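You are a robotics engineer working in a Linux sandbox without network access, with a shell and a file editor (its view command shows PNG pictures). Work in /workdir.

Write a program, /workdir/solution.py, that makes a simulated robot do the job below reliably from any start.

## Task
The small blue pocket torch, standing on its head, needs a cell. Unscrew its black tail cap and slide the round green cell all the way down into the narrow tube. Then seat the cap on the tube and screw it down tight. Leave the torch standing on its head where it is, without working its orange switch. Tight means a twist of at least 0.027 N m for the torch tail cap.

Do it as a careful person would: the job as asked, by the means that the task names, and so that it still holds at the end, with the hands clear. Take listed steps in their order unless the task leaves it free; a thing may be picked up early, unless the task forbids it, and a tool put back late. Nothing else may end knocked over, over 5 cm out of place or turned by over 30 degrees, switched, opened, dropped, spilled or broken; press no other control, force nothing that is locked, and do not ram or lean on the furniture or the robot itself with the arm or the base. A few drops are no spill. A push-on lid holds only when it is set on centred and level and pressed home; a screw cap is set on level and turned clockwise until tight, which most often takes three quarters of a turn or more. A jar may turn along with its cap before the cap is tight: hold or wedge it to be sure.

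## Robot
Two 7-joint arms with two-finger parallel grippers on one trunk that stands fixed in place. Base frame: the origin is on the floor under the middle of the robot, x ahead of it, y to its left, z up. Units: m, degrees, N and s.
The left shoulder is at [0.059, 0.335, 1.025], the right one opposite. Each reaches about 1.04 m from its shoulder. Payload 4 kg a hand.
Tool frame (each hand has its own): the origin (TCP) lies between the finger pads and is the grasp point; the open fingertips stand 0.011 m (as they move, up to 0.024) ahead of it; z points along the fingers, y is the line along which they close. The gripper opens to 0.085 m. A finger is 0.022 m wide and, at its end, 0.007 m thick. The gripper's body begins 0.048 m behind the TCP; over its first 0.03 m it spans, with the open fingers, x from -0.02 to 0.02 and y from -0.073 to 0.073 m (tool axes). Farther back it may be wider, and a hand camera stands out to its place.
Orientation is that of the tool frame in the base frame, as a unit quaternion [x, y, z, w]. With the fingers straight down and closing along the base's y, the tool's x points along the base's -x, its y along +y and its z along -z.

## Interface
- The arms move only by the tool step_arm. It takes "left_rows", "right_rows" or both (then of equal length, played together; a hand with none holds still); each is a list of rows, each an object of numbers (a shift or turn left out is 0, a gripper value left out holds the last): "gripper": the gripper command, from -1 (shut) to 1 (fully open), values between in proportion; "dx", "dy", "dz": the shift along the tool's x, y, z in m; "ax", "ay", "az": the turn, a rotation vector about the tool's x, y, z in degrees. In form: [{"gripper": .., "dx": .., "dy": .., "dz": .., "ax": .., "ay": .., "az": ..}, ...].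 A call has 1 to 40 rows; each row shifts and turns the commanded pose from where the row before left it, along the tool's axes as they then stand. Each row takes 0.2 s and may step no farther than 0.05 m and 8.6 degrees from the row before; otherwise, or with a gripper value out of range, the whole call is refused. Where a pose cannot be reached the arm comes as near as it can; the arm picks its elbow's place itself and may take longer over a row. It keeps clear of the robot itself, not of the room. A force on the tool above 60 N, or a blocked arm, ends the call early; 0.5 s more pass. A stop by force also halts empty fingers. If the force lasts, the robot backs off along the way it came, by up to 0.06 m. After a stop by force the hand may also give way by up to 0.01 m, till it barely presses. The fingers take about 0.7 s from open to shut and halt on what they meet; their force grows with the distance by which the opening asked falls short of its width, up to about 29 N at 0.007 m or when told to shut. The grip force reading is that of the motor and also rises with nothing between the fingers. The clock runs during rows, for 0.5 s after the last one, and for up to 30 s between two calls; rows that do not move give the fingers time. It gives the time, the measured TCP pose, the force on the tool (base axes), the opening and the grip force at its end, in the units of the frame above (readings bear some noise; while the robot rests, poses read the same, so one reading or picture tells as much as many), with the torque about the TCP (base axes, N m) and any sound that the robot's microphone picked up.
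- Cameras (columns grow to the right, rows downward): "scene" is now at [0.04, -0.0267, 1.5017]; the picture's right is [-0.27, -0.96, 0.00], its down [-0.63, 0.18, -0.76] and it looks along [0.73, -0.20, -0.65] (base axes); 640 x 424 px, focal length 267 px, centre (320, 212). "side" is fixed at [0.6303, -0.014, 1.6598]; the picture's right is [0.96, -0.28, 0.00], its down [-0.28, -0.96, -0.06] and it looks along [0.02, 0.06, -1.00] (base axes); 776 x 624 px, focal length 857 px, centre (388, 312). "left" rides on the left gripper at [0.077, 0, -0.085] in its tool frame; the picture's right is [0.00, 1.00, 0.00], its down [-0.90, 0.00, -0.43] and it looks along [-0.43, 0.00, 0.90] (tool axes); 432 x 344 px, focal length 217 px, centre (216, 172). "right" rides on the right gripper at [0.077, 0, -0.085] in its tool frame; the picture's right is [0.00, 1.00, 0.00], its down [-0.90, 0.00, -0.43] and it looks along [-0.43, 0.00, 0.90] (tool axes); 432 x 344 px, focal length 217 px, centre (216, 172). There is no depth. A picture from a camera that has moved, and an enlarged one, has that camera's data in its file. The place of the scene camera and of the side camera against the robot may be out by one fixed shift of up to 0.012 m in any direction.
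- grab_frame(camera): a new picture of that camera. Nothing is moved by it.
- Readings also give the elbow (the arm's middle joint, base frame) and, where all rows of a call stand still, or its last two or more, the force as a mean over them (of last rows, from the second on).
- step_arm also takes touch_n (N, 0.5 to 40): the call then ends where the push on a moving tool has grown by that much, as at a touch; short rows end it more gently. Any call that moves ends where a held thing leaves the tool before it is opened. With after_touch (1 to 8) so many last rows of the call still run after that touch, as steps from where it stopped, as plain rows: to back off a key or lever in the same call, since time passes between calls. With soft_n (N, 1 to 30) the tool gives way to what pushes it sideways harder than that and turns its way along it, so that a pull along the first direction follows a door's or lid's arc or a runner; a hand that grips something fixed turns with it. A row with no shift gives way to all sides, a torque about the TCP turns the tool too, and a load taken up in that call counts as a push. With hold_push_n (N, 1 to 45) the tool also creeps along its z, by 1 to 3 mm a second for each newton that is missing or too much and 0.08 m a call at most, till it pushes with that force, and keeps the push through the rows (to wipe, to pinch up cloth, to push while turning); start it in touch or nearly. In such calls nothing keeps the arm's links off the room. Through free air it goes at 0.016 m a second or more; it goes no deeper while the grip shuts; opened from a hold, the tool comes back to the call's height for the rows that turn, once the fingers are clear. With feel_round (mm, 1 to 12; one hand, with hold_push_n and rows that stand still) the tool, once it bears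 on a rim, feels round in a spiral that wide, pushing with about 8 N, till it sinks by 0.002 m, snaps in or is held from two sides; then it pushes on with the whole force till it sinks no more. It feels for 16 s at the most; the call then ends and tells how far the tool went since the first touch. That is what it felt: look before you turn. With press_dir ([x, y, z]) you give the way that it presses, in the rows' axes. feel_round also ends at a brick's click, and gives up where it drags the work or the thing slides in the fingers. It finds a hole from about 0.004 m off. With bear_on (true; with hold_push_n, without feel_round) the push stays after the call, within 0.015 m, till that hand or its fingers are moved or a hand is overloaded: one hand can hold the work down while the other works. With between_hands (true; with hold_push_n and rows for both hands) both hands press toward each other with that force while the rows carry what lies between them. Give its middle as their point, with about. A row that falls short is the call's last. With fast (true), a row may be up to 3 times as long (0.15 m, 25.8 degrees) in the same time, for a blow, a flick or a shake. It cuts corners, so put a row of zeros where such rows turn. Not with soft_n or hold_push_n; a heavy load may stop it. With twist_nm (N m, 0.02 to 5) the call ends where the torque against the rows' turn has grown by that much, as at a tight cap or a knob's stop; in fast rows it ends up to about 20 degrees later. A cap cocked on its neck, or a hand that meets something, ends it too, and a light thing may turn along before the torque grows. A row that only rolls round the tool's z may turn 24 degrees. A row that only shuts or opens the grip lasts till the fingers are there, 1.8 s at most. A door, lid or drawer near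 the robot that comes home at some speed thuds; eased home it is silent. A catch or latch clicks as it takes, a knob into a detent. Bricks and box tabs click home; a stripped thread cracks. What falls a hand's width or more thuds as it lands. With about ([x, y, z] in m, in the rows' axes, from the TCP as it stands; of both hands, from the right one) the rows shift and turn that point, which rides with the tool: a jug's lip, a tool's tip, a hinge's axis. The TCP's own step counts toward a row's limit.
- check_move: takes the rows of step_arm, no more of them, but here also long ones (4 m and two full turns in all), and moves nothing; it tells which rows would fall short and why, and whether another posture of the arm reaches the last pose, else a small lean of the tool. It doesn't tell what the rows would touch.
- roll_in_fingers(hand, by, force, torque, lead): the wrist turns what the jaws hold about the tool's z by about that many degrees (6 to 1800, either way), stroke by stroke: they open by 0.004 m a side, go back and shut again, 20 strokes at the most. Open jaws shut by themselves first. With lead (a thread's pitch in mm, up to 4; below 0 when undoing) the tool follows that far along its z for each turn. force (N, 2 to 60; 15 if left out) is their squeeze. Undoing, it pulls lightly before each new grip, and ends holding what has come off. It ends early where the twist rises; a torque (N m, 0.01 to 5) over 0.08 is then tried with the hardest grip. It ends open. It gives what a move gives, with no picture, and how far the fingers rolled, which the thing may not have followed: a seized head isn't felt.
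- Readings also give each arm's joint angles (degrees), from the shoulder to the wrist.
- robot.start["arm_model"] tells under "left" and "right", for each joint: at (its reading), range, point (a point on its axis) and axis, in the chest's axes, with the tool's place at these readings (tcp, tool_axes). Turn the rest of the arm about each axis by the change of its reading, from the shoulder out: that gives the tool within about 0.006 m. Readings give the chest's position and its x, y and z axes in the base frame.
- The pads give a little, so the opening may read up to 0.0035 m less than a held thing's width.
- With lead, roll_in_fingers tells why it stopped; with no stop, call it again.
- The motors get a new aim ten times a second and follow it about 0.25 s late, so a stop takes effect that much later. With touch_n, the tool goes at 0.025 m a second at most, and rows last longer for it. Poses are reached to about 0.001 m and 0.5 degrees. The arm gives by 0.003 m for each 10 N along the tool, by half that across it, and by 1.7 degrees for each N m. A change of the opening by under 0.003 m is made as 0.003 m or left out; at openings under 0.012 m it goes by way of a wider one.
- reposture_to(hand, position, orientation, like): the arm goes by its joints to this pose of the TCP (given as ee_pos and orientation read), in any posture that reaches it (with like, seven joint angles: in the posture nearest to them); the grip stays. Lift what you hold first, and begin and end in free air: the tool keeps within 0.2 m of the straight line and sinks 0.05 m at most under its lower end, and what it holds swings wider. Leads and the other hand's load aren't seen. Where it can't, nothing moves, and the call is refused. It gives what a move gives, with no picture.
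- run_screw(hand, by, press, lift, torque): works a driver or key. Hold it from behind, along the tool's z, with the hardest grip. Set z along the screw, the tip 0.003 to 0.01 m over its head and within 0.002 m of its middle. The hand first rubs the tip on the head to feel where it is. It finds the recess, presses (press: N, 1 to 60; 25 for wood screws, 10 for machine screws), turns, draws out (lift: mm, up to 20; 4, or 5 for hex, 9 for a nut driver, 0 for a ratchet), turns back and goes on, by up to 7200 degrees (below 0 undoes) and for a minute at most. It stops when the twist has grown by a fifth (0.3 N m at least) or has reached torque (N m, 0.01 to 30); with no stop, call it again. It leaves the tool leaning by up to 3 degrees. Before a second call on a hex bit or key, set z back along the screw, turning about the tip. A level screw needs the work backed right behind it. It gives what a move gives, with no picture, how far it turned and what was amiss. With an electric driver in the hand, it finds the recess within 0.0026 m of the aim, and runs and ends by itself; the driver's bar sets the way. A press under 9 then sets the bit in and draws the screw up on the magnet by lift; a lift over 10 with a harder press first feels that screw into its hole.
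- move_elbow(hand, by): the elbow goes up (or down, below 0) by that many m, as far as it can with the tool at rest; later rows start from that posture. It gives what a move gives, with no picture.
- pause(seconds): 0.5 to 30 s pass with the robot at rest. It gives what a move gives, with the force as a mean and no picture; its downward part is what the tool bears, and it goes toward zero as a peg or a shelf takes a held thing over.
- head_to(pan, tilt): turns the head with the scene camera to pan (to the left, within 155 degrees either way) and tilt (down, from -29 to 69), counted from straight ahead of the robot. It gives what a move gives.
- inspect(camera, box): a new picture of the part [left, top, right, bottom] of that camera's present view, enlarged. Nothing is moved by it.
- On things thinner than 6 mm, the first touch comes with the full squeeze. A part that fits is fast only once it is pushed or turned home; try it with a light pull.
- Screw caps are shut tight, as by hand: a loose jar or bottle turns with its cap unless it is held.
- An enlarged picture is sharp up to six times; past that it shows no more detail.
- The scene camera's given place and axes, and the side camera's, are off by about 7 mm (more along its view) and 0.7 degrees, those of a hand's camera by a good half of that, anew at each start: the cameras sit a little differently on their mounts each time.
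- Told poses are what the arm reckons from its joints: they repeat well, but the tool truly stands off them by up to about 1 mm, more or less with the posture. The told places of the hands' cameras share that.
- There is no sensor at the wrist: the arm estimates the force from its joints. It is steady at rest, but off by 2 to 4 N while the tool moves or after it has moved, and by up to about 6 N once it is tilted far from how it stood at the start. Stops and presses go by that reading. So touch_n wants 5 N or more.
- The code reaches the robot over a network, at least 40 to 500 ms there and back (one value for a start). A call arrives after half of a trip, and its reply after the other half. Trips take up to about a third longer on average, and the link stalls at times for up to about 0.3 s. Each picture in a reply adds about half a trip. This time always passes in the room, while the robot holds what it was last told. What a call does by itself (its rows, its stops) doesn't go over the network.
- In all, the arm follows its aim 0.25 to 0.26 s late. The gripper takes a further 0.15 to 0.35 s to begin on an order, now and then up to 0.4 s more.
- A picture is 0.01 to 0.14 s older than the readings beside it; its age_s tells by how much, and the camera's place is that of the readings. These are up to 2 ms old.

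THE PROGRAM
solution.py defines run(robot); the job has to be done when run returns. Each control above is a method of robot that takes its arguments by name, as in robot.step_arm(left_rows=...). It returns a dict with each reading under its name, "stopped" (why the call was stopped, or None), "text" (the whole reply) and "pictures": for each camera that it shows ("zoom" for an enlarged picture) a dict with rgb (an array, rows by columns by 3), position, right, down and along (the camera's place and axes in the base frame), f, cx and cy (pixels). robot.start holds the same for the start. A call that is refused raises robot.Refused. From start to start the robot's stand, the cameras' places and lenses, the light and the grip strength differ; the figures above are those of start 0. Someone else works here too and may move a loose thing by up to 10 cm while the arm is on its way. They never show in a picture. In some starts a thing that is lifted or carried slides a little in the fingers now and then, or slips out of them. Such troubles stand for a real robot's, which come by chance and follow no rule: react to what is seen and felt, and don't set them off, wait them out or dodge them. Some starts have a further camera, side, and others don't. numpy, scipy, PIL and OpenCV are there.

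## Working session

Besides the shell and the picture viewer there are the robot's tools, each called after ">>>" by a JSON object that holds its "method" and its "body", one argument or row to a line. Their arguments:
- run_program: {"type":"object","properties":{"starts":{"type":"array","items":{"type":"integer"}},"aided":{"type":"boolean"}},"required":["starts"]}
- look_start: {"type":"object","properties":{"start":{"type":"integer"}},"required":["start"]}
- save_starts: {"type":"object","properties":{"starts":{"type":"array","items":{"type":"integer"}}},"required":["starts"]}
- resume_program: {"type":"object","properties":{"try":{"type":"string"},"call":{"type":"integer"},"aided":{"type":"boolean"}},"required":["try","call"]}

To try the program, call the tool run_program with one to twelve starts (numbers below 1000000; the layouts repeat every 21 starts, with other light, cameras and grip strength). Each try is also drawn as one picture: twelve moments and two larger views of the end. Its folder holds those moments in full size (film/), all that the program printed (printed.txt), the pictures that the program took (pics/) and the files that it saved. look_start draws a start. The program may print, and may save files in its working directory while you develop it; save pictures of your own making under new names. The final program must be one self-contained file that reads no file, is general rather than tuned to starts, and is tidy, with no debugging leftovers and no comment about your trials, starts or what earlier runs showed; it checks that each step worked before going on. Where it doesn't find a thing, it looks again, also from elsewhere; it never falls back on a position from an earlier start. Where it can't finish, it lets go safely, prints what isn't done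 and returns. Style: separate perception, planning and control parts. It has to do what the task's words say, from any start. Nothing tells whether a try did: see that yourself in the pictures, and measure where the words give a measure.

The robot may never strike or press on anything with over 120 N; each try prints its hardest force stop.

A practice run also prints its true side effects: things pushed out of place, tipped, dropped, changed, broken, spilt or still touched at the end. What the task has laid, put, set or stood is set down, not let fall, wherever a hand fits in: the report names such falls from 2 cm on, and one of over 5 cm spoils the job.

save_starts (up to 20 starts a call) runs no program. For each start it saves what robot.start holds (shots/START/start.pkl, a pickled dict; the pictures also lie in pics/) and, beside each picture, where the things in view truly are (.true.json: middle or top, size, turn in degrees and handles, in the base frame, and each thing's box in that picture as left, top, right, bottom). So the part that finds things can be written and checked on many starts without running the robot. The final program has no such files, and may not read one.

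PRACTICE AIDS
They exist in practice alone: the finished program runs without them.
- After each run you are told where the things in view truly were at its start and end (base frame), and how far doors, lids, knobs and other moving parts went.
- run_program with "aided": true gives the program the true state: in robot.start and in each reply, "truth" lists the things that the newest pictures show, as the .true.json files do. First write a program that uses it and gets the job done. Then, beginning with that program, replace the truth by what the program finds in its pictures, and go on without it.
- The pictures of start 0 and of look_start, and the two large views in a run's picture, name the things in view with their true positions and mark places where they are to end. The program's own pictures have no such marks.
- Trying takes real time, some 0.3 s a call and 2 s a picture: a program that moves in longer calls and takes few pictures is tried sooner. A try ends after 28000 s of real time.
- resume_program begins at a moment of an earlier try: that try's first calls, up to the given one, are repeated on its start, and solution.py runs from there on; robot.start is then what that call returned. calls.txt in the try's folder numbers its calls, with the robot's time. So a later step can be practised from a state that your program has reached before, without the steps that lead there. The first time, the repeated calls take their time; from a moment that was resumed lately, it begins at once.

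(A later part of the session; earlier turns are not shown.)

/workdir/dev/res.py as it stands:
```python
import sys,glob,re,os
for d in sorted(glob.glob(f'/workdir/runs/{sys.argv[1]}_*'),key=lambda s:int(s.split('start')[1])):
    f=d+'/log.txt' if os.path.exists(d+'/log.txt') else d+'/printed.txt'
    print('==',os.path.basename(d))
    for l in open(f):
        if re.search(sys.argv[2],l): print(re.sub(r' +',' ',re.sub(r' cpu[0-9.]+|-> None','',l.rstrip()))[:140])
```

```bash
cd /workdir; python dev/res.py 029 'see_cap|Setback|stopped|thud|Error|go_home'
```

```text
== 029_start14
 137.6 see_cap() -> [730.8 49.3 845.4] ax(y79 t2.4) q0.79 off [ 1.2 -0.6 9.9] T [731. 50. 847.] y-75.0 t0 v28
 213.9 see_cap() -> [730.4 49.9 843.6] ax(y-172 t2.7) q0.76 off [0.8 0. 8.2] T [731. 50. 844.] y-71.0 t0 v55
== 029_start15
 111.5 see_cap() -> [731.3 51.3 844.9] ax(y21 t1.3) q0.78 off [ 0.1 -0.3 9.5] T [731. 50. 846.] y-74.0 t0 v28
 169.6 see_cap() -> [731.4 51.7 843.7] ax(y-35 t1.7) q0.80 off [0.1 0. 8.3] T [731. 49. 844.] y-73.0 t0 v55
== 029_start16
 stopped: stopped in row 7 (right hand): the held thing left the tool; the commanded pose is now the measured one
Setback: the cell slipped out of the fingers.
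 185.6 see_cap() -> [729.7 49. 845.2] ax(y133 t1.3) q0.76 off [0. 0. 9.8] T [730. 51. 847.] y-73.0 t1 v36
 271.9 see_cap() -> [730. 48.2 842.8] ax(y132 t1.8) q0.74 off [ 0.3 -0.8 7.3] T [730. 50. 844.] y-73.0 t0 v63
== 029_start17
 117.6 see_cap() -> [729.8 49. 845.1] ax(y84 t2.5) q0.82 off [ 0.2 -0.5 9.6] T [730. 50. 846.] y-74.0 t0 v28
 179.1 see_cap() -> [730. 48.8 842.7] ax(y122 t2.5) q0.72 off [ 0.3 -0.7 7.3] T [730. 50. 844.] y-75.0 t0 v55
== 029_start18
 152.0 see_cap() -> [730.2 49.1 845. ] ax(y77 t2.2) q0.80 off [ 0.1 -0.2 9.7] T [730. 50. 846.] y-75.0 t0 v32
 229.6 see_cap() -> [730.1 49.5 843.3] ax(y78 t2.3) q0.76 off [-0. 0.2 8.1] T [730. 50. 844.] y-75.0 t0 v59
== 029_start19
 stopped: stopped in row 6 (right hand): the held thing left the tool; the commanded pose is now the measured one
Setback: the cap slipped out of the fingers.
 125.9 see_cap() -> [729.7 50.1 845.2] ax(y114 t1.5) q0.81 off [ 0.1 -0.2 9.9] T [730. 50. 846.] y-58.0 t0 v32
 194.8 see_cap() -> [729.1 50.5 843.6] ax(y-149 t1.6) q0.69 off [-0.5 0.2 8.2] T [729. 50. 844.] y-58.0 t0 v65
 208.7 go_home() v66
== 029_start20
Setback: the cell wasn't where it had been.
 142.8 see_cap() -> [731.5 50.7 846.1] ax(y93 t0.9) q0.79 off [-0.1 0.3 10. ] T [730. 50. 846.] y-76.0 t0 v38
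 201.2 see_cap() -> [731.8 50.6 844.2] ax(y21 t1.4) q0.80 off [0.2 0.3 8.1] T [730. 50. 844.] y-76.0 t0 v65
== 029_start21
 135.5 see_cap() -> [730.4 98.3 845.3] ax(y81 t1.5) q0.75 off [ 0.2 -0.6 9.5] T [730. 99. 846.] y-76.0 t0 v30
 206.8 see_cap() -> [730.2 99.3 843.8] ax(y-58 t1.1) q0.73 off [-0. 0.4 8.1] T [730. 100. 844.] y-76.0 t0 v57
```

```bash
cd /workdir && wc -l src/*.py && cat build.sh && ls dev && ls -d */ | head -50
```

```text
   16 src/p0_head.py
   87 src/p1_geom.py
  251 src/p2_vision.py
  184 src/p3_find.py
  305 src/p4_plan.py
  181 src/p5_arm.py
  570 src/p6_job.py
 1594 total
#!/bin/bash
cd /workdir; cat src/p*.py > clean.py
if [ "$1" = clean ]; then cp clean.py solution.py; else cat clean.py dev/hooks.py $1 > solution.py; fi
python -c "import solution" && wc -l clean.py
base.py
base2.py
c1.py
c2.py
c3.py
c4.py
cal.pkl
chaos.py
d1.py
d2.py
d3.py
e.py
e1.py
e10.py
e2.py
e3.py
e4.py
e5.py
e6.py
e7.py
e8.py
e9.py
ed.py
ev1.py
ev2.py
fallback_026.py
hooks.py
kin.py
lg.sh
lib.py
mont.py
plansim.py
pp.py
r1.py
res.py
s1.py
sh2.py
show.py
show.sh
t.py
t1.py
t2.py
dev/
pics/
runs/
shots/
src/
start0/
viz/
```

```bash
cd /workdir && cat src/p0_head.py src/p1_geom.py src/p2_vision.py
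```

```text
"""Put a cell into a pocket torch that stands on its head.

The left hand steadies the barrel. The right hand unscrews the tail cap, parks it, lowers the
cell into the tube, and screws the cap back on. Lengths are in metres and angles in degrees.
"""
from collections import namedtuple
from contextlib import suppress
from itertools import islice, product

import cv2
import numpy as np
from scipy.spatial import cKDTree
from scipy.spatial.transform import Rotation

UP = np.array([0.0, 0.0, 1.0])

# ---------------------------------------------------------------------------------------------
# Shapes of the parts and of the robot
# ---------------------------------------------------------------------------------------------

# The blue body of the torch, as (height over the bench, radius).
TORCH_PROFILE = ((0.0126, 0.0173), (0.015, 0.0173), (0.031, 0.012), (0.051, 0.012), (0.075, 0.0123))
MOUTH_HEIGHT, BARREL_RADIUS, BORE_RADIUS = 0.076, 0.012, 0.0085
SWITCH_HEIGHT, SWITCH_RADIUS = 0.042, 0.017
CAP_HEIGHT, CAP_RADIUS, CAP_FLUTES, THREAD_PITCH = 0.016, 0.0124, 20, 0.002
CELL_LENGTH, CELL_RADIUS, CELL_BAND, CELL_PROUD = 0.050, 0.007, 0.0098, 0.004

SHOULDER, ARM_LENGTH, HAND_LENGTH = np.array([0.059, 0.335, 1.025]), 0.72, 0.31
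FULL_OPENING, PAD_HALF_WIDTH, FINGER_LINK = 0.085, 0.011, 0.057
PAD_MIDDLE, CAMERA_PLACE = np.array([0.0, 0.0, 0.014]), np.array([0.077, 0.0, -0.085])
CAMERA_AXES = np.array([[0, 1, 0], [-0.9026, 0, -0.4305], [-0.4305, 0, 0.9026]]).T

# A round thing: its middle, and the way to the end that belongs on top.
Place = namedtuple("Place", "centre axis")
# A tool or a camera: its origin, and its axes as columns.
Frame = namedtuple("Frame", "position axes")


def unit(vector):
    return vector / np.maximum(np.linalg.norm(vector, axis=-1, keepdims=True), 1e-12)


def distance(a, b):
    return np.linalg.norm(a - b, axis=-1)


def heading(yaw):
    return np.array([np.cos(np.radians(yaw)), np.sin(np.radians(yaw)), 0.0])


def yaw_of(vector):
    return np.degrees(np.arctan2(vector[1], vector[0]))


def wrapped(angle):
    return (angle + 180.0) % 360.0 - 180.0


def angle_between(a, b):
    return np.degrees(np.arccos(np.clip(unit(a) @ unit(b), -1.0, 1.0)))


def rotation(axis, angle):
    return Rotation.from_rotvec(unit(axis) * np.radians(angle)).as_matrix()


def swing(a, b):
    """The least rotation that takes one direction to another."""
    return rotation(np.cross(a, b), angle_between(a, b))


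def spokes(axis, count):
    """Unit vectors all round an axis."""
    angles = np.linspace(0, 2 * np.pi, count, endpoint=False)
    first = unit(np.cross(axis, UP if abs(axis[2]) < 0.9 else heading(0)))
    return np.outer(np.cos(angles), first) + np.outer(np.sin(angles), np.cross(axis, first))


def shifted(frame, shift):
    return Frame(frame.position + shift, frame.axes)


def to_tool(frame, place):
    return Place((place.centre - frame.position) @ frame.axes, place.axis @ frame.axes)


def from_tool(frame, place):
    return Place(frame.position + frame.axes @ place.centre, frame.axes @ place.axis)


def cylinder_points(place, length, radius):
    ring = radius * spokes(place.axis, 10)
    levels = np.linspace(-length / 2, length / 2, int(length / 0.008) + 2)
    return np.vstack([place.centre + level * place.axis + ring for level in levels])


def torch_points(mouth, proud):
    """Points on the torch, with whatever stands so far proud of its mouth."""
    barrel = Place(mouth + (proud - 0.03) / 2 * UP, UP)
    head = Place(mouth - (MOUTH_HEIGHT - 0.023) * UP, UP)
    return np.vstack([cylinder_points(barrel, proud + 0.03, CAP_RADIUS), cylinder_points(head, 0.046, 0.018)])


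# ---------------------------------------------------------------------------------------------
# Perception: pictures, colours and the fitting of outlines
# ---------------------------------------------------------------------------------------------

def ramp(value, low, high):
    return np.clip((value - low) / (high - low), 0.0, 1.0)


def blue(rgb):
    r, g, b = np.moveaxis(rgb, -1, 0)
    return ramp((b - r) / (b + r + 0.05), 0.08, 0.28) * ramp((b - g) / (b + 0.03), 0.03, 0.17)


def green(rgb):
    r, g, b = np.moveaxis(rgb, -1, 0)
    return ramp((g - np.maximum(r, b)) / (g + 0.05), 0.06, 0.28)


def orange(rgb):
    r, g, b = np.moveaxis(rgb, -1, 0)
    return ramp((r - np.maximum(g, b)) / (r + 0.05), 0.2, 0.45)


def black(rgb):
    return ramp(rgb.max(axis=-1), 0.6, 0.2) * (1 - blue(rgb)) * (1 - green(rgb))


def jet_black(rgb):
    """Darker than the fingers are."""
    return black(rgb) * ramp(np.log(rgb.max(axis=-1) + 0.02), np.log(0.4), np.log(0.08))


def grey(rgb):
    return ramp(rgb.max(axis=-1), 1.0, 0.4)


class View:
    """A picture, balanced so that the bench is white, with its camera's place and lens."""

    def __init__(self, picture, origin=None, axes=None):
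        told = np.column_stack([picture["right"], picture["down"], picture["along"]])
        self.origin = np.array(picture["position"], float) if origin is None else origin
        self.axes = told if axes is None else axes
        self.focal, self.middle = picture["f"], np.array([picture["cx"], picture["cy"]]) - 0.5
        rgb = cv2.GaussianBlur(np.asarray(picture["rgb"], np.float32), (0, 0), 0.7)
        self.size = np.array(rgb.shape[1::-1])
        pixels = rgb[::4, ::4].reshape(-1, 3)
        pixels = pixels[pixels.max(axis=1) < max(245.0, np.percentile(pixels, 60))]
        floor = pixels.min(axis=1)
        self.rgb = rgb / np.median(pixels[floor >= np.percentile(floor, 70)], axis=0)

    def depth(self, points):
        return (points - self.origin) @ self.axes[:, 2]

    def scale(self, point):
        """Pixels per metre at a point."""
        return self.focal / self.depth(point)

    def project(self, points):
        local = (points - self.origin) @ self.axes
        return self.middle + self.focal * local[..., :2] / np.maximum(local[..., 2:], 1e-3)

    def ray(self, pixels):
        flat = (np.asarray(pixels, float) - self.middle) / self.focal
        return flat @ self.axes[:, :2].T + self.axes[:, 2]

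    def on_level(self, pixels, height):
        ray = self.ray(pixels)
        return self.origin + ray * (height - self.origin[2]) / np.minimum(ray[..., 2:], -1e-3)

    def inside(self, pixels, margin=0.0):
        return np.all((pixels >= margin) & (pixels <= self.size - 1 - margin), axis=-1)

    def sample(self, pixels):
        grid = np.asarray(pixels, np.float32).reshape(-1, pixels.shape[-2], 2)
        colours = cv2.remap(self.rgb, grid, None, cv2.INTER_LINEAR, borderMode=cv2.BORDER_REPLICATE)
        return colours.reshape(*pixels.shape[:-1], 3)

    def colours_at(self, points):
        return self.sample(self.project(points))


# Points on an expected edge, the way it runs, the way out of its region, that region's colour,
# and whether it may have white lettering on it.
Edge = namedtuple("Edge", "points tangents outward tint lettered", defaults=[False])


def side_edges(eye, start, start_radius, end, end_radius, tint, count=14):
    """The two flanks of a cone or cylinder."""
    axis = unit(end - start)
    slope = (end_radius - start_radius) / np.linalg.norm(end - start)
    height = (eye - start) @ axis
    across = eye - start - height * axis
    cosine = (start_radius + slope * height) / max(np.linalg.norm(across), 1e-9)
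    if abs(cosine) > 0.9:
        return []
    edges, share = [], np.linspace(0.08, 0.92, count)[:, None]
    for sign in (1, -1):
        out = cosine * unit(across) + sign * np.sqrt(1 - cosine ** 2) * np.cross(axis, unit(across))
        a, b = start + start_radius * out, end + end_radius * out
        edges.append(Edge(a + share * (b - a), np.tile(unit(b - a), (count, 1)),
                          np.tile(out, (count, 1)), tint))
    return edges


def rim_edges(eye, centre, axis, radius, tint, half, outward=None, count=40):
    """The near (half=1), far (-1) or whole (0) part of a circle; a hole has a negative radius."""
    out = spokes(axis, count)
    points = centre + radius * out
    if half:
        keep = half * np.sum(out * unit(eye - points), axis=1) > (0.12 if half > 0 else 0.0)
        out, points = out[keep], points[keep]
    way = out if outward is None else np.tile(outward, (len(out), 1))
    return [Edge(points, np.cross(axis, out), way, tint)] if len(out) else []


def cap_edges(place, eye):
    toward = place.axis * np.sign((eye - place.centre) @ place.axis)
    near, far = (place.centre + s * toward * (CAP_HEIGHT / 2 - 0.0002) for s in (1, -1))
    return (side_edges(eye, far, CAP_RADIUS, near, CAP_RADIUS, black, 10)
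            + rim_edges(eye, near, toward, CAP_RADIUS - 0.0001, black, -1, count=48)
            + rim_edges(eye, far, toward, CAP_RADIUS - 0.0001, black, 1, -toward, count=48))


def cap_by_fingers_edges(place, eye):
    return [edge._replace(tint=jet_black) for edge in cap_edges(place, eye)]


def cap_top_edges(place, eye):
    return rim_edges(eye, place.centre, place.axis, CAP_RADIUS - 0.0004, black, 0, count=9 * CAP_FLUTES)


def cell_edges(place, eye):
    top, tip = (place.centre + s * place.axis * (CELL_LENGTH / 2 - 0.0005) for s in (1, -1))
    seam, facing = tip + CELL_BAND * place.axis, unit(eye - place.centre) @ place.axis
    end = rim_edges(eye, top if facing > 0 else tip, place.axis, CELL_RADIUS, grey, -1, count=80)
    flanks = (side_edges(eye, seam, CELL_RADIUS, top, CELL_RADIUS, green, 24)
              + side_edges(eye, tip, CELL_RADIUS, seam, CELL_RADIUS, black, 5))
    return (end * int(abs(facing) > 0.93) + [edge._replace(lettered=edge.tint is green) for edge in flanks]
            + rim_edges(eye, seam, place.axis, CELL_RADIUS, green, 1, -place.axis, 24)
            + rim_edges(eye, top, place.axis, CELL_RADIUS, green, 1, place.axis, 24)
            + rim_edges(eye, tip, place.axis, CELL_RADIUS, black, 1, -place.axis, 24))


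def cell_top_edges(place, eye):
    return rim_edges(eye, place.centre, place.axis, CELL_RADIUS, green, 1, place.axis, 64)


def body_edges(place, eye):
    """The blue body of the torch; here and below, the torch's place is that of its mouth."""
    rings = [(place.centre + (h - MOUTH_HEIGHT) * place.axis, r) for h, r in TORCH_PROFILE]
    edges = rim_edges(eye, rings[0][0], place.axis, rings[0][1], blue, 1, -place.axis, 56)
    for low, high, count in zip(rings, rings[1:], (2, 8, 10, 10)):
        edges += side_edges(eye, *low, *high, blue, count)
    return edges


def mouth_edges(place, eye):
    return (rim_edges(eye, place.centre, place.axis, BARREL_RADIUS, blue, -1, count=64)
            + rim_edges(eye, place.centre, place.axis, -BORE_RADIUS, blue, 0, count=40))


def open_torch_edges(place, eye):
    return body_edges(place, eye) + rim_edges(eye, place.centre, place.axis, BARREL_RADIUS, blue, -1)


def capped_torch_edges(place, eye):
    cap = Place(place.centre + (CAP_HEIGHT / 2 + 0.0003) * place.axis, place.axis)
    return body_edges(place, eye) + cap_edges(cap, eye)


def finger_edges(place, _eye):
    """The open pads, placed by the point between their tips and the line along which they close."""
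    axes, edges = swing(np.array([0.0, 1.0, 0.0]), place.axis), []
    for side in (1, -1):
        mirror = np.array([1, side, 1]) / 1000
        for start, end, out in (((-7, 42.8, 0), (7, 42.8, 0), (0, -1, 0)),
                                ((9.7, 44, -1), (9.7, 48.8, -1), (1, 0, 0)),
                                ((-10.6, 42.8, -6), (-10.6, 42.8, -30), (0, -1, 0))):
            points = place.centre + np.linspace(start * mirror, end * mirror, 12) @ axes.T
            ways = [np.tile(unit(way), (12, 1)) for way in (points[-1] - points[0], axes @ (out * mirror))]
            edges.append(Edge(points, *ways, grey))
    return edges


def find_edge(view, edge, reach):
    """Search across an expected edge; gives its normals, the offsets in pixels and their worth."""
    pixels = view.project(edge.points)
    along = unit(view.project(edge.points + 1e-4 * edge.tangents) - pixels)
    normals = along[:, ::-1] * [1, -1]
    normals *= np.sign(np.sum(normals * (view.project(edge.points + 1e-4 * edge.outward) - pixels),
                              axis=1, keepdims=True))
    scale = view.scale(edge.points.mean(axis=0))
    half, pad = int(max(2.0, reach * scale) * 2), 6
    steps = np.arange(-half - pad, half + pad + 1) / 2
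    line = pixels[:, None] + steps[None, :, None] * normals[:, None]
    strip, blend = (np.linspace(-0.002, 0.002, 11) * scale, np.min) if edge.lettered else ((-1, 0, 1), np.mean)
    colours = blend([view.sample(line + s * along[:, None]) for s in strip], axis=0)
    tint, at = edge.tint(colours), np.arange(pad, len(steps) - pad)
    change = np.linalg.norm(colours[:, 2:] - colours[:, :-2], axis=2)
    gate = np.clip(sum(tint[:, at - k] - tint[:, at + k] for k in (3, 4, 5, 6)) / 4, 0, 1)
    best = np.argmax(change[:, at - 1] * gate, axis=1)
    offsets, worth = steps[at[best]], ramp(gate[np.arange(len(best)), best], 0.15, 0.5)
    for _ in range(3):
        pull = change ** 2 * np.exp(-(steps[1:-1] - offsets[:, None]) ** 2 / 2) + 1e-15
        offsets = pull @ steps[1:-1] / pull.sum(axis=1)
    return normals, offsets, worth * view.inside(pixels, 4)


def slides(*directions):
    return [np.r_[direction, 0, 0, 0] for direction in directions]


def turns(*axes):
    """Turns, scaled to move a thing's ends about as far as a unit slide."""
    return [np.r_[0, 0, 0, 40.0 * np.asarray(axis)] for axis in axes]


ON_BENCH = slides(*np.eye(3)[:2])
ANYWHERE = slides(*np.eye(3))


def align(views, edges_of, place, freedom, reach=0.003):
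    """Move a shape along the given freedoms until its edges lie on those in the pictures.

    Gives its place and the share of its outline that was matched.
    """
    basis = np.array(freedom, float).T
    for width in np.geomspace(reach, 0.0006, 7):
        slopes, misses, worths = [], [], []
        for view in views:
            for edge in edges_of(place, view.origin):
                normals, offsets, worth = find_edge(view, edge, width)
                pixels, scale = view.project(edge.points), view.scale(edge.points)
                push = normals @ view.axes[:, :2].T - np.outer(
                    np.sum(normals * (pixels - view.middle), axis=1) / view.focal, view.axes[:, 2])
                slopes.append(np.hstack([push, np.cross(edge.points - place.centre, push)]) @ basis)
                misses.append(offsets / scale)
                worths.append(worth)
        slopes, misses, worths = np.vstack(slopes), np.hstack(misses), np.hstack(worths)
        step = np.zeros(basis.shape[1])
        for _ in range(6):
            weights = worths / (1 + ((misses - slopes @ step) / (0.35 * width)) ** 2)
            normal = slopes.T @ (weights[:, None] * slopes) + 0.02 * np.eye(len(step))
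            step = np.linalg.solve(normal, slopes.T @ (weights * misses))
        motion = basis @ step
        place = Place(place.centre + motion[:3], Rotation.from_rotvec(motion[3:]).apply(place.axis))
    tolerance = max(0.0005, 0.8 / min(view.scale(place.centre) for view in views))
    return place, float(np.mean(worths * (abs(misses - slopes @ step) < tolerance)))
```

```bash
cd /workdir && cat src/p3_find.py src/p4_plan.py
```

```text
# ---------------------------------------------------------------------------------------------
# Perception: finding and measuring things
# ---------------------------------------------------------------------------------------------

# A loose part: its size, its outline and the match that makes sure of it, its colour, and how far
# the middle of its coloured surface lies from its own middle.
Kind = namedtuple("Kind", "name length radius edges sure tint tinted")
CAP = Kind("cap", CAP_HEIGHT, CAP_RADIUS, cap_edges, 0.6, black, 0.0)
CELL = Kind("cell", CELL_LENGTH, CELL_RADIUS, cell_edges, 0.5, green, CELL_BAND / 2)
HOLLOW = 0.016


def stands(axis):
    return abs(axis[2]) > 0.5


def resting(kind, spot, axis, bench):
    height = kind.length / 2 if stands(axis) else kind.radius
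    return Place(np.array([spot[0], spot[1], bench + height]), axis)


def blobs(view, tint, gap):
    """The pixels of each patch of a colour, with gaps of so many pixels filled in."""
    kernel = cv2.getStructuringElement(cv2.MORPH_ELLIPSE, (int(gap) | 1,) * 2)
    mask = cv2.morphologyEx((tint(view.rgb) > (0.3 if tint is green else 0.65)).astype(np.uint8), cv2.MORPH_CLOSE, kernel)
    _, labels, boxes, _ = cv2.connectedComponentsWithStats(mask)
    for label, (left, top, width, height, area) in enumerate(boxes):
        if label and area >= 20:
            rows, columns = np.nonzero(labels[top:top + height, left:left + width] == label)
            yield np.column_stack([columns + left, rows + top])


def camera_mount(picture):
    """Where a hand's camera truly sits in its tool frame, judged by the open fingers."""
    view = View(picture, CAMERA_PLACE, CAMERA_AXES)
    seen = tips = Place(np.array([0.0, 0.0, 0.0103]), np.array([0.0, 1.0, 0.0]))
    for reach in (0.010, 0.005):
        seen, match = align([view], finger_edges, seen, ANYWHERE + turns(CAMERA_AXES[:, 2]), reach)
    back = swing(seen.axis, tips.axis)
    return Frame(tips.centre + back @ (CAMERA_PLACE - seen.centre), back @ CAMERA_AXES), match


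def find_torch(view, edges_of, expected=None):
    """The mouth of the upright torch, or None; with nothing expected, its size gives its distance."""
    guesses = [] if expected is None else [expected]
    drop = MOUTH_HEIGHT - 0.037
    for pixels in blobs(view, blue, 3):
        ray = view.ray(pixels.mean(axis=0))
        if expected is None:
            steep = abs(unit(ray)[2])
            area = 0.00165 * np.sqrt(1 - steep ** 2) + 0.00035 * steep
            middle = view.origin + ray * view.focal * np.sqrt(area * np.linalg.norm(ray) / len(pixels))
        else:
            middle = view.on_level(pixels.mean(axis=0), expected[2] - drop)
        area = len(pixels) / view.scale(middle) ** 2
        if 0.0003 < area < 0.004 and np.hypot(*middle[:2]) < 1.2 and 0.4 < middle[2] < 1.2:
            guesses.append(middle + drop * UP)
    best, best_match = None, 0.45
    for guess in guesses:
        place = Place(guess, UP)
        for reach in (0.012, 0.006):
            place, match = align([view], edges_of, place, ANYWHERE, reach)
        if match > best_match and (expected is None or abs(place.centre[2] - expected[2]) < 0.035):
            best, best_match = place.centre, match
    return best


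def patches(view, kind, bench, near):
    """Middle and yaw of each patch on the bench with the part's colour and size, nearest first."""
    found = []
    for pixels in blobs(view, kind.tint, 0.004 * max(view.scale(near), 1000)):
        flat = view.on_level(pixels, bench + kind.radius)
        spot, _, yaw = cv2.minAreaRect((1000 * flat[:, :2]).astype(np.float32))
        middle = np.r_[np.array(spot) / 1000, bench + kind.radius]
        share = len(pixels) / view.scale(middle) ** 2 / (2 * kind.radius * kind.length)
        if 0.2 < share < 2.6 and distance(middle, near) < 0.35:
            found.append((middle, yaw))
    return sorted(found, key=lambda patch: distance(patch[0], near))


def find_loose(view, kind, bench, near, believed=None):
    """The likeliest place of the cap or the cell on the bench in an enlarged view, and its match."""
    guesses = [] if believed is None else [resting(kind, *believed, bench)]
    for middle, yaw in patches(view, kind, bench, near)[:2]:
        for axis in [heading(yaw + turn) for turn in (0, 90, 180, 270)] + [UP, -UP]:
            level = resting(kind, middle, axis, bench).centre[2] + kind.tinted * axis[2]
            spot = view.on_level(view.project(middle), level) - kind.tinted * axis
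            guesses.append(resting(kind, spot, axis, bench))
    fits = [align([view], kind.edges, guess, ON_BENCH + turns(UP), 0.004) for guess in guesses]
    if kind is CELL:
        fits = [(place, match * (0.6 + 0.4 * shows_band(view, place))) for place, match in fits]
    place, match = max(fits, key=lambda fit: fit[1], default=(None, 0.0))
    return cap_sense(view, place, believed) if kind is CAP and fits else place, match


def find_held(views, kind, believed, tool):
    """The place of a part that may have slid or swivelled between the pads, and its match."""
    edges_of, widest = (cell_edges, 0.008) if kind is CELL else (cap_by_fingers_edges, 0.004)
    pads, hinge, fits = tool.position + tool.axes @ PAD_MIDDLE, tool.axes[:, 1], []
    for angle in (None, 0, 15, -15, 30, -30):
        turn = rotation(hinge, angle or 0)
        place = Place(pads + turn @ (believed.centre - pads), turn @ believed.axis)
        for reach in (widest, 0.002):
            place, match = align(views, edges_of, place, ANYWHERE + turns(hinge) * (angle is not None), reach)
        fits.append((place, match))
    return max(fits, key=lambda fit: fit[1] - min(0.05, 0.008 * angle_between(fit[0].axis, believed.axis)))


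def shows_band(view, cell):
    """Whether the black band by the cell's plus pole is where it should be, from 0 to 1."""
    band = Place(cell.centre - (CELL_LENGTH - CELL_BAND) / 2 * cell.axis, cell.axis)
    return ramp(ring_share(view, black, band, CELL_RADIUS), 0.1, 0.45)


def cap_sense(view, cap, believed):
    """Tell the cap's closed end from its open one, which its outline doesn't."""
    sight = unit(view.origin - cap.centre)
    toward = cap.axis * np.sign(sight @ cap.axis)
    if sight @ toward > 0.6:
        return Place(cap.centre, -toward if hollow_look(view, cap) > HOLLOW else toward)
    if believed is not None and abs(believed.axis @ cap.axis) > 0.7:
        return Place(cap.centre, cap.axis * np.sign(believed.axis @ cap.axis))
    return Place(cap.centre, cap.axis * (-1 if cap.axis @ heading(PICK_YAW) > 0 else 1))


def hollow_look(view, cap):
    """How much fine detail shows in the end of the cap that faces the camera: the open end has a spring."""
    toward = cap.axis * np.sign((view.origin - cap.centre) @ cap.axis)
    across, steps = spokes(toward, 4), np.linspace(-0.0065, 0.0065, 53)
    grid = steps[:, None, None] * across[0] + steps[:, None] * across[1]
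    shade = view.colours_at(cap.centre + toward * CAP_HEIGHT / 2 + grid).mean(axis=-1)
    return float(np.std(shade - cv2.GaussianBlur(shade, (0, 0), 3)))


def ring_share(view, tint, ring, radius):
    """How much of the near side of a ring has a colour."""
    out = spokes(ring.axis, 36)
    out = out[np.argsort(out @ (ring.centre - view.origin))[:12]]
    return float(np.mean(tint(view.colours_at(ring.centre + radius * out))))


def cell_lean(view, mouth):
    """How far the top of the cell leans from the middle of the bore."""
    top = Place(mouth + (CELL_PROUD - 0.0005) * UP, UP)
    seen, match = align([view], cell_top_edges, top, ON_BENCH, 0.0025)
    lean = (seen.centre - top.centre) * (match > 0.3)
    return unit(lean) * min(np.linalg.norm(lean), BORE_RADIUS - CELL_RADIUS)


def flute_wave(view, top):
    """The ripple of the rim of the cap's top; its phase goes once round for each flute that passes."""
    place = Place(top, UP)
    for freedom, reach in ((ON_BENCH, 0.004), (ANYWHERE, 0.0015)):
        place, _ = align([view], cap_top_edges, place, freedom, reach)
    rim = cap_top_edges(place, view.origin)[0]
    _, offsets, worth = find_edge(view, rim, 0.0006)
    ripple = offsets - np.mean([np.roll(offsets, k) for k in range(-4, 5)], axis=0)
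    waves = (rim.outward[:, 0] + 1j * rim.outward[:, 1]) ** CAP_FLUTES
    return np.mean(worth * np.clip(ripple / (0.0002 * view.scale(top)), -1, 1) * waves)


def switch_area(view, switch):
    """How much of the orange switch shows beside the pads, in square millimetres."""
    return 1e6 * float(orange(view.rgb).sum()) / view.scale(switch) ** 2


def seen_bare(view, points):
    """Which points of the bench a view shows to be bare."""
    pixels = view.project(points)
    kernel = np.ones((int(0.01 * view.scale(points.mean(axis=0))) | 1,) * 2, np.uint8)
    low, high = (spread(view.rgb.min(axis=2), kernel) for spread in (cv2.erode, cv2.dilate))
    taken = (low < 0.6) | ((low < 0.75) & (high - low > 0.22))
    columns, rows = np.clip(pixels, 0, view.size - 1).astype(int).T
    return view.inside(pixels) & ~taken[rows, columns]


def bench_clutter(views, middle, known):
    """Points of the bench round the work that no view shows bare, apart from the known things."""
    steps = np.arange(-0.3, 0.301, 0.01)
    grid = middle + np.array([[x, y, 0.0] for x, y in product(steps, steps)])
    strange = cKDTree(views[0].project(known)).query(views[0].project(grid))[0] > 0.022 * views[0].scale(middle)
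    return grid[strange & ~np.any([seen_bare(view, grid) for view in views], axis=0)]


# ---------------------------------------------------------------------------------------------
# Planning: tool poses, clearances, routes and grips
# ---------------------------------------------------------------------------------------------

PICK_YAW = 75.0     # the right hand takes a lying part best when it points this way along it
HOVER = 0.035       # the height over a grip from which the hand takes its last look
LIFT = 0.01         # how far a part is raised off the bench before it is carried
FINGERTIPS = np.array([0.0, 0.0, 0.02])

# A way to hold a part: the tool's frame and angles, the pads' gap before and after, the part in the tool.
Grip = namedtuple("Grip", "frame yaw pitch opening width held cost")
# The tool's possible yaws, its skew to the part, and how far short of the part's middle the pads close.
Manner = namedtuple("Manner", "yaws skew back width cost")
# Turns of the cap: the right hand swings about the torch between two yaws.
Stroke = namedtuple("Stroke", "pitch low high")


def tool_axes(yaw, pitch):
    """Pads closing level, fingers leaning toward the yaw; at a positive pitch the camera is on top."""
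    sine, cosine = np.sin(np.radians(pitch)), np.cos(np.radians(pitch))
    x, z = cosine * heading(yaw) + sine * UP, sine * heading(yaw) - cosine * UP
    return np.column_stack([x, np.cross(z, x), z])


def leaning_axes(yaw, bearing, lean):
    """A tool that points down at a yaw, then leans its fingers toward a bearing."""
    return rotation(np.cross(heading(bearing), UP), lean) @ tool_axes(yaw, 0)


def easy_yaw(side):
    """The yaw in the middle of a wrist's range; side is 1 for the left arm and -1 for the right."""
    return -30.0 * side


def attitude(axes, side):
    """The tool's yaw and the bearing of its lean, both from the easy yaw, and how far it leans."""
    z = axes[:, 2]
    yaws = np.array([yaw_of(swing(z, -UP) @ axes[:, 0]), yaw_of(z)])
    return np.r_[wrapped(yaws - easy_yaw(side)), angle_between(z, -UP)]


def resting_angles(axes, held, side):
    """The yaw and pitch nearest to the tool's own at which the part in it would lie or stand level."""
    yaw, bearing, lean = attitude(axes, side) + [easy_yaw(side), easy_yaw(side), 0]
    pitch = lean if abs(wrapped(yaw - bearing)) < 90 else -lean
    if abs(held.axis[1]) < 0.5:
        pitch += (np.degrees(np.arctan2(held.axis[0], -held.axis[2])) - pitch + 45) % 90 - 45
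    return yaw, pitch


def glide(start, goal, side, pivot=FINGERTIPS, step=0.04, turn=8.0):
    """Frames from one to another in which a point of the tool runs straight and the wrist unwinds."""
    first, last = attitude(start.axes, side), attitude(goal.axes, side)
    if first[2] < 1.5:
        first[1] = last[1]
    elif last[2] < 1.5:
        last[1] = first[1]
    ends = [frame.position + frame.axes @ pivot for frame in (start, goal)]

    def at(share):
        yaw, bearing, lean = first + share * (last - first) + [easy_yaw(side), easy_yaw(side), 0]
        axes = leaning_axes(yaw, bearing, lean)
        return Frame(ends[0] + share * (ends[1] - ends[0]) - axes @ pivot, axes)

    probes = [start] + [at(share) for share in np.linspace(0.125, 1, 8)]
    count = max(max(distance(a.position, b.position) / step,
                    np.degrees(Rotation.from_matrix(a.axes.T @ b.axes).magnitude()) / turn)
                for a, b in zip(probes, probes[1:]))
    count = max(1, int(np.ceil(8 * count)))
    return [at(k / count) for k in range(1, count)] + [goal]


def fingertip(opening):
    return 0.024 - FINGER_LINK + np.sqrt(FINGER_LINK ** 2 - (opening / 2 - 0.0056) ** 2)


def hand_boxes(opening):
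    """The hand and wrist as boxes in the tool frame, each by its lowest and highest corner."""
    tip, gap = fingertip(opening), opening / 2
    knuckles = 0.056 + 0.4 * gap
    boxes = [((-0.020, -knuckles, -0.078), (0.020, knuckles, -0.048)),
             ((-0.040, -0.040, -0.300), (0.040, 0.040, -0.078)),
             ((0.040, -0.014, -0.105), (0.085, 0.014, -0.078)),
             ((-0.066, -0.020, -0.135), (-0.040, 0.020, -0.090)),
             ((0.040, -0.047, -0.180), (0.080, 0.047, -0.135))]
    for half, inner, outer, back, front in ((PAD_HALF_WIDTH, 0.0, 0.008, 0.014, 0.0),
                                            (PAD_HALF_WIDTH, 0.0, 0.015, 0.040, 0.014),
                                            (0.0135, 0.0, 0.033, 0.075, 0.040),
                                            (0.0195, 0.002, 0.013, 0.075, 0.042)):
        boxes += [((-half, gap + inner, tip - back), (half, gap + outer, tip - front)),
                  ((-half, -gap - outer, tip - back), (half, -gap - inner, tip - front))]
    return np.array(boxes)


def hand_points(frame, opening):
    points = []
    for low, high in hand_boxes(opening):
        spacing = 0.008 if np.prod(high - low) < 2e-5 else 0.018
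        points += product(*(np.linspace(a, b, int((b - a) / spacing) + 2) for a, b in zip(low, high)))
    return frame.position + np.array(points) @ frame.axes.T


def hand_gap(frame, opening, points):
    boxes, local = hand_boxes(opening), (points - frame.position) @ frame.axes
    outside = np.maximum(np.maximum(boxes[:, :1] - local, local - boxes[:, 1:]), 0)
    return np.sqrt(np.min(np.sum(outside ** 2, axis=-1), initial=1.0))


def hand_bottom(frame, opening):
    return frame.position[2] + (hand_boxes(opening) * frame.axes[2]).min(axis=1).sum(axis=1).min()


def pinch(point, yaw, pitch, width, floor):
    """The tool frame whose pads close on a point and reach down to the height of the floor."""
    sine, cosine = abs(np.sin(np.radians(pitch))), np.cos(np.radians(pitch))
    across = min((point[2] - floor) / (sine + cosine), PAD_HALF_WIDTH)
    depth = (point[2] - floor - across * sine) / cosine
    pad = np.array([np.sign(pitch) * (across - PAD_HALF_WIDTH), 0.0, fingertip(width) - depth])
    axes = tool_axes(yaw, pitch)
    return Frame(point - axes @ pad, axes)


def cap_pinch(cap_bottom, yaw, pitch):
    return pinch(cap_bottom + 0.013 * UP, yaw, pitch, 2 * CAP_RADIUS, cap_bottom[2] + 0.002)


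def carrying(held, centre, axes):
    """The tool frame that puts the middle of a held part at a point."""
    return Frame(centre - axes @ held.centre, axes)


def approach_opening(width):
    return width + 0.018


def manners(kind, place):
    """Where the pads may go on a part at rest; closing on a lying one askew, they turn it square."""
    across = 2 * kind.radius
    if stands(place.axis):
        return [Manner(range(-180, 180, 15), 0, back, across, 100 * back) for back in (0, 0.004, 0.007)]
    along, backs = yaw_of(-place.axis), (0, 0.004, 0.008) if kind is CAP else (0, 0.018)
    return [Manner((along + 90, along - 90), 0, 0, kind.length, 0.2)] + [
        Manner((along, along + 180), skew, back, across, 20 * back + abs(skew) / 15)
        for skew, back in product((0, 28, -28), backs)]


def stretch(spot):
    """How far a spot lies beyond those where the right hand can come at a part from any side."""
    return max(0.0, distance(spot[:2], SHOULDER[:2] * [1, -1]) - 0.69)


def effort(kind, place):
    """A rough measure of the handling that a part at rest needs before it can go to the torch."""
    if kind is CAP and place.axis[2] > 0.5:
        return 0.0
    if stands(place.axis):
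        turning = 5.0 if place.axis[2] < 0 else 2.0
    else:
        turning = (kind is CAP) + max(0.0, abs(wrapped(yaw_of(-place.axis) - PICK_YAW)) - 15) / 60
    return turning + min(30 * stretch(place.centre), 1.5)


class Workspace:
    """What one hand can reach, and what it has to keep clear of."""

    def __init__(self, side, bench, obstacles, clutter):
        self.side, self.bench, self.obstacles, self.clutter = side, bench, obstacles, clutter
        self.tree = cKDTree(obstacles)

    def reaches(self, frame):
        wrist = frame.position - HAND_LENGTH * frame.axes[:, 2]
        if not 0.33 < distance(wrist, SHOULDER * [1, self.side, 1]) < ARM_LENGTH:
            return False
        yaw, bearing, lean = attitude(frame.axes, self.side)
        return abs(yaw) < 171 and (abs(bearing) < 100 or lean < 20)

    def room(self, frame, opening, load=None):
        """The gap to the nearest obstacle and the height over the bench, of the hand and its load."""
        gap, bottom = hand_gap(frame, opening, self.obstacles), hand_bottom(frame, opening)
        if load is not None:
            points = frame.position + load @ frame.axes.T
            gap, bottom = min(gap, self.tree.query(points)[0].min()), min(bottom, points[:, 2].min())
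        return np.array([gap, bottom - self.bench])

    def allows(self, frame, opening, gap=0.004):
        return self.reaches(frame) and np.all(self.room(frame, opening) > [gap, 0.0002])

    def allows_descent(self, frame, opening, gap=0.004):
        return all(self.allows(shifted(frame, h * UP), opening, gap) for h in (0, HOVER / 2, HOVER))

    def route(self, start, goal, opening, load=None):
        """Waypoints to a goal with as little lifting as keeps everything clear, or None."""
        ends = np.minimum(self.room(start, opening, load), self.room(goal, opening, load))
        needed = np.minimum(0.75 * ends - 1e-4, [0.010, 0.02 if load is None else 0.005])
        pivot = FINGERTIPS if load is None else load.mean(axis=0)
        lifts = (0.0, 0.015, 0.04, 0.08, 0.13, 0.2)
        for rise, fall in sorted(product(lifts, lifts), key=sum):
            stops = [shifted(start, rise * UP)] * (rise > 0) + [shifted(goal, fall * UP)] * (fall > 0)
            stops = [start] + stops + [goal]
            frames = (frame for a, b in zip(stops, stops[1:])
                      for frame in glide(a, b, self.side, pivot, 0.015, 10.0))
            if all(self.reaches(f) and np.all(self.room(f, opening, load) > needed) for f in frames):
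                return stops[1:]
        return None

    def tour(self, frames, opening, load):
        """Waypoints from the first of some frames through all the others, or None."""
        legs = [self.route(a, b, opening, load) for a, b in zip(frames, frames[1:])]
        return sum(legs, []) if all(legs) else None

    def viewpoints(self, target, span, roll):
        """Frames from which the camera sees a point: from above, or slantwise with the wrist rolled."""
        choices = product(range(-60, 61, 15), (0, 8, -8, 16, 24), (0, 0.05))
        for turn, more, farther in sorted(choices, key=lambda c: abs(c[0]) + 3 * abs(c[1]) + 900 * c[2]):
            bearing = 1.5 * easy_yaw(self.side) + turn
            axes = leaning_axes(bearing - self.side * roll, bearing, 28 + more)
            frame = Frame(target - axes @ ((span + farther) * CAMERA_AXES[:, 2] + CAMERA_PLACE), axes)
            if self.allows(frame, FULL_OPENING, 0.015) and self.room(frame, FULL_OPENING)[1] > 0.04:
                yield frame

    def barrel_grips(self, mouth):
        """Nearly level grips on the barrel, between the cap and the switch."""
        for yaw in (-76, -68, -84, -60, -50):
            axes = tool_axes(yaw, 86)
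            frame = Frame(mouth - 0.015 * UP - 0.012 * axes[:, 2], axes)
            if self.allows(frame, 0.06) and self.allows(shifted(frame, -0.07 * axes[:, 2]), FULL_OPENING):
                yield frame

    def strokes(self, mouth):
        """Wide swings about the cap, the most upright first."""
        for span, pitch in product((75, 55, 35), (30, 38, 46, 54)):
            for low in sorted(range(-30, 96 - span, 10), key=abs):
                frames = [cap_pinch(mouth, yaw, pitch) for yaw in np.linspace(low, low + span, 5)]
                if all(self.allows_descent(frame, 0.036, 0.002) for frame in frames):
                    yield Stroke(pitch, low, low + span)

    def free_spots(self, kind, mouth):
        """A few bare places on the right hand's side of the torch: the nearest, and some in easy reach."""
        crowd = [cKDTree(np.vstack([points[:, :2], [[9.0, 9.0]]])) for points in (self.clutter, self.obstacles)]
        ranked = []
        for span, yaw in product((0.07, 0.095, 0.12, 0.15, 0.18, 0.21), range(-180, 1, 10)):
            spot = mouth + span * heading(yaw)
            bare, clear = (tree.query(spot[:2])[0] - max(kind.length / 2, kind.radius) for tree in crowd)
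            if bare > 0.02 and clear > (0.035 if kind is CAP else 0.05):
                ranked.append((span - 0.6 * min(bare, 0.08) - 0.3 * min(clear, 0.07)
                               + 0.0002 * abs(yaw + 105), spot))
        spots = [spot for _, spot in sorted(ranked, key=lambda entry: entry[0])]
        return spots[:2] + sorted(spots[2:], key=stretch)[:4]

    def grips(self, kind, place):
        """The ways to take a part off the bench, the plainest first."""
        found = []
        for manner, pitch in product(manners(kind, place), (0, 30, 42, 55, -35, -55)):
            options, opening = [], approach_opening(manner.width) + 0.0004 * abs(manner.skew)
            point, floor = place.centre, self.bench + 0.001
            if stands(place.axis):
                point = place.centre + (kind.length / 2 - 0.003) * UP
                floor = point[2] - 0.011
            for yaw in np.array(manner.yaws) + manner.skew:
                bearing = yaw + 180 * (pitch < 0)
                frame = pinch(point - manner.back * heading(bearing), yaw, pitch, manner.width, floor)
                if self.allows_descent(frame, opening):
                    cost = (manner.cost + 10 * (hand_gap(frame, opening, self.clutter + 0.012 * UP) < 0.008)
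                            + 0.3 * (pitch < 0) + abs(pitch) / 200 + abs(wrapped(bearing + self.side * PICK_YAW)) / 400)
                    held = to_tool(frame, Place(place.centre, rotation(UP, manner.skew) @ place.axis))
                    options.append(Grip(frame, yaw, pitch, opening, manner.width, held, cost))
            found += sorted(options, key=lambda grip: grip.cost)[:6:2 if stands(place.axis) else 1]
        return sorted(found, key=lambda grip: grip.cost)

    def delivers(self, kind, held, width, axes, mouth, short=0.0):
        """The frame with these axes that holds a part upright at its depth in or on the tube, or None."""
        lower_end = mouth + (short + (THREAD_PITCH if kind is CAP else -0.028)) * UP
        frame = carrying(held, lower_end + kind.length / 2 * UP, axes)
        fits = (angle_between(axes[:, 2], -UP) < 60 and (axes @ held.axis)[2] > 0.99
                and hand_bottom(frame, width) > mouth[2] + 0.001)
        return frame if fits and self.allows_descent(frame, width + 0.012, 0.002) else None

    def deliveries(self, kind, grip, mouth):
        """The frames in which a grip can deliver its part, the best first.

        The fingers hide the cap from the left hand's camera unless they point toward it.
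        """
        bearings = (75, 90, 60) if kind is CAP else (15, 30, 0, 45, -15, 60, -30, 75, 90)
        pitches = (grip.pitch,) if kind is CAP else (grip.pitch, grip.pitch - 90)
        attitudes = (tool_axes(bearing + 180 * (pitch < 0), pitch) for pitch, bearing in product(pitches, bearings))
        return filter(None, (self.delivers(kind, grip.held, grip.width, axes, mouth) for axes in attitudes))

    def placings(self, kind, grips, spots):
        """Ways to set a part down in a handier place or posture, as (grip, frame), the best first."""
        ranked = []
        for grip, tumble, yaw in product(grips, (0, -90, 90), range(-180, 180, 15)):
            pitch = grip.pitch + tumble
            if abs(pitch) > 61 or (abs(pitch) > 20 and abs(wrapped(yaw + 180 * (pitch < 0) - easy_yaw(self.side))) > 80):
                continue
            axes = tool_axes(yaw, pitch)
            for rank, spot in enumerate(spots):
                place = resting(kind, spot, axes @ grip.held.axis, self.bench)
                cost = (effort(kind, place) + grip.cost + abs(wrapped(yaw - grip.yaw)) / 600
                        + 0.2 * bool(tumble) + 0.05 * rank)
                ranked.append((cost, grip, carrying(grip.held, place.centre, axes)))
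        for _, grip, frame in sorted(ranked, key=lambda entry: entry[0]):
            if self.allows_descent(frame, approach_opening(grip.width)):
                yield grip, frame
```

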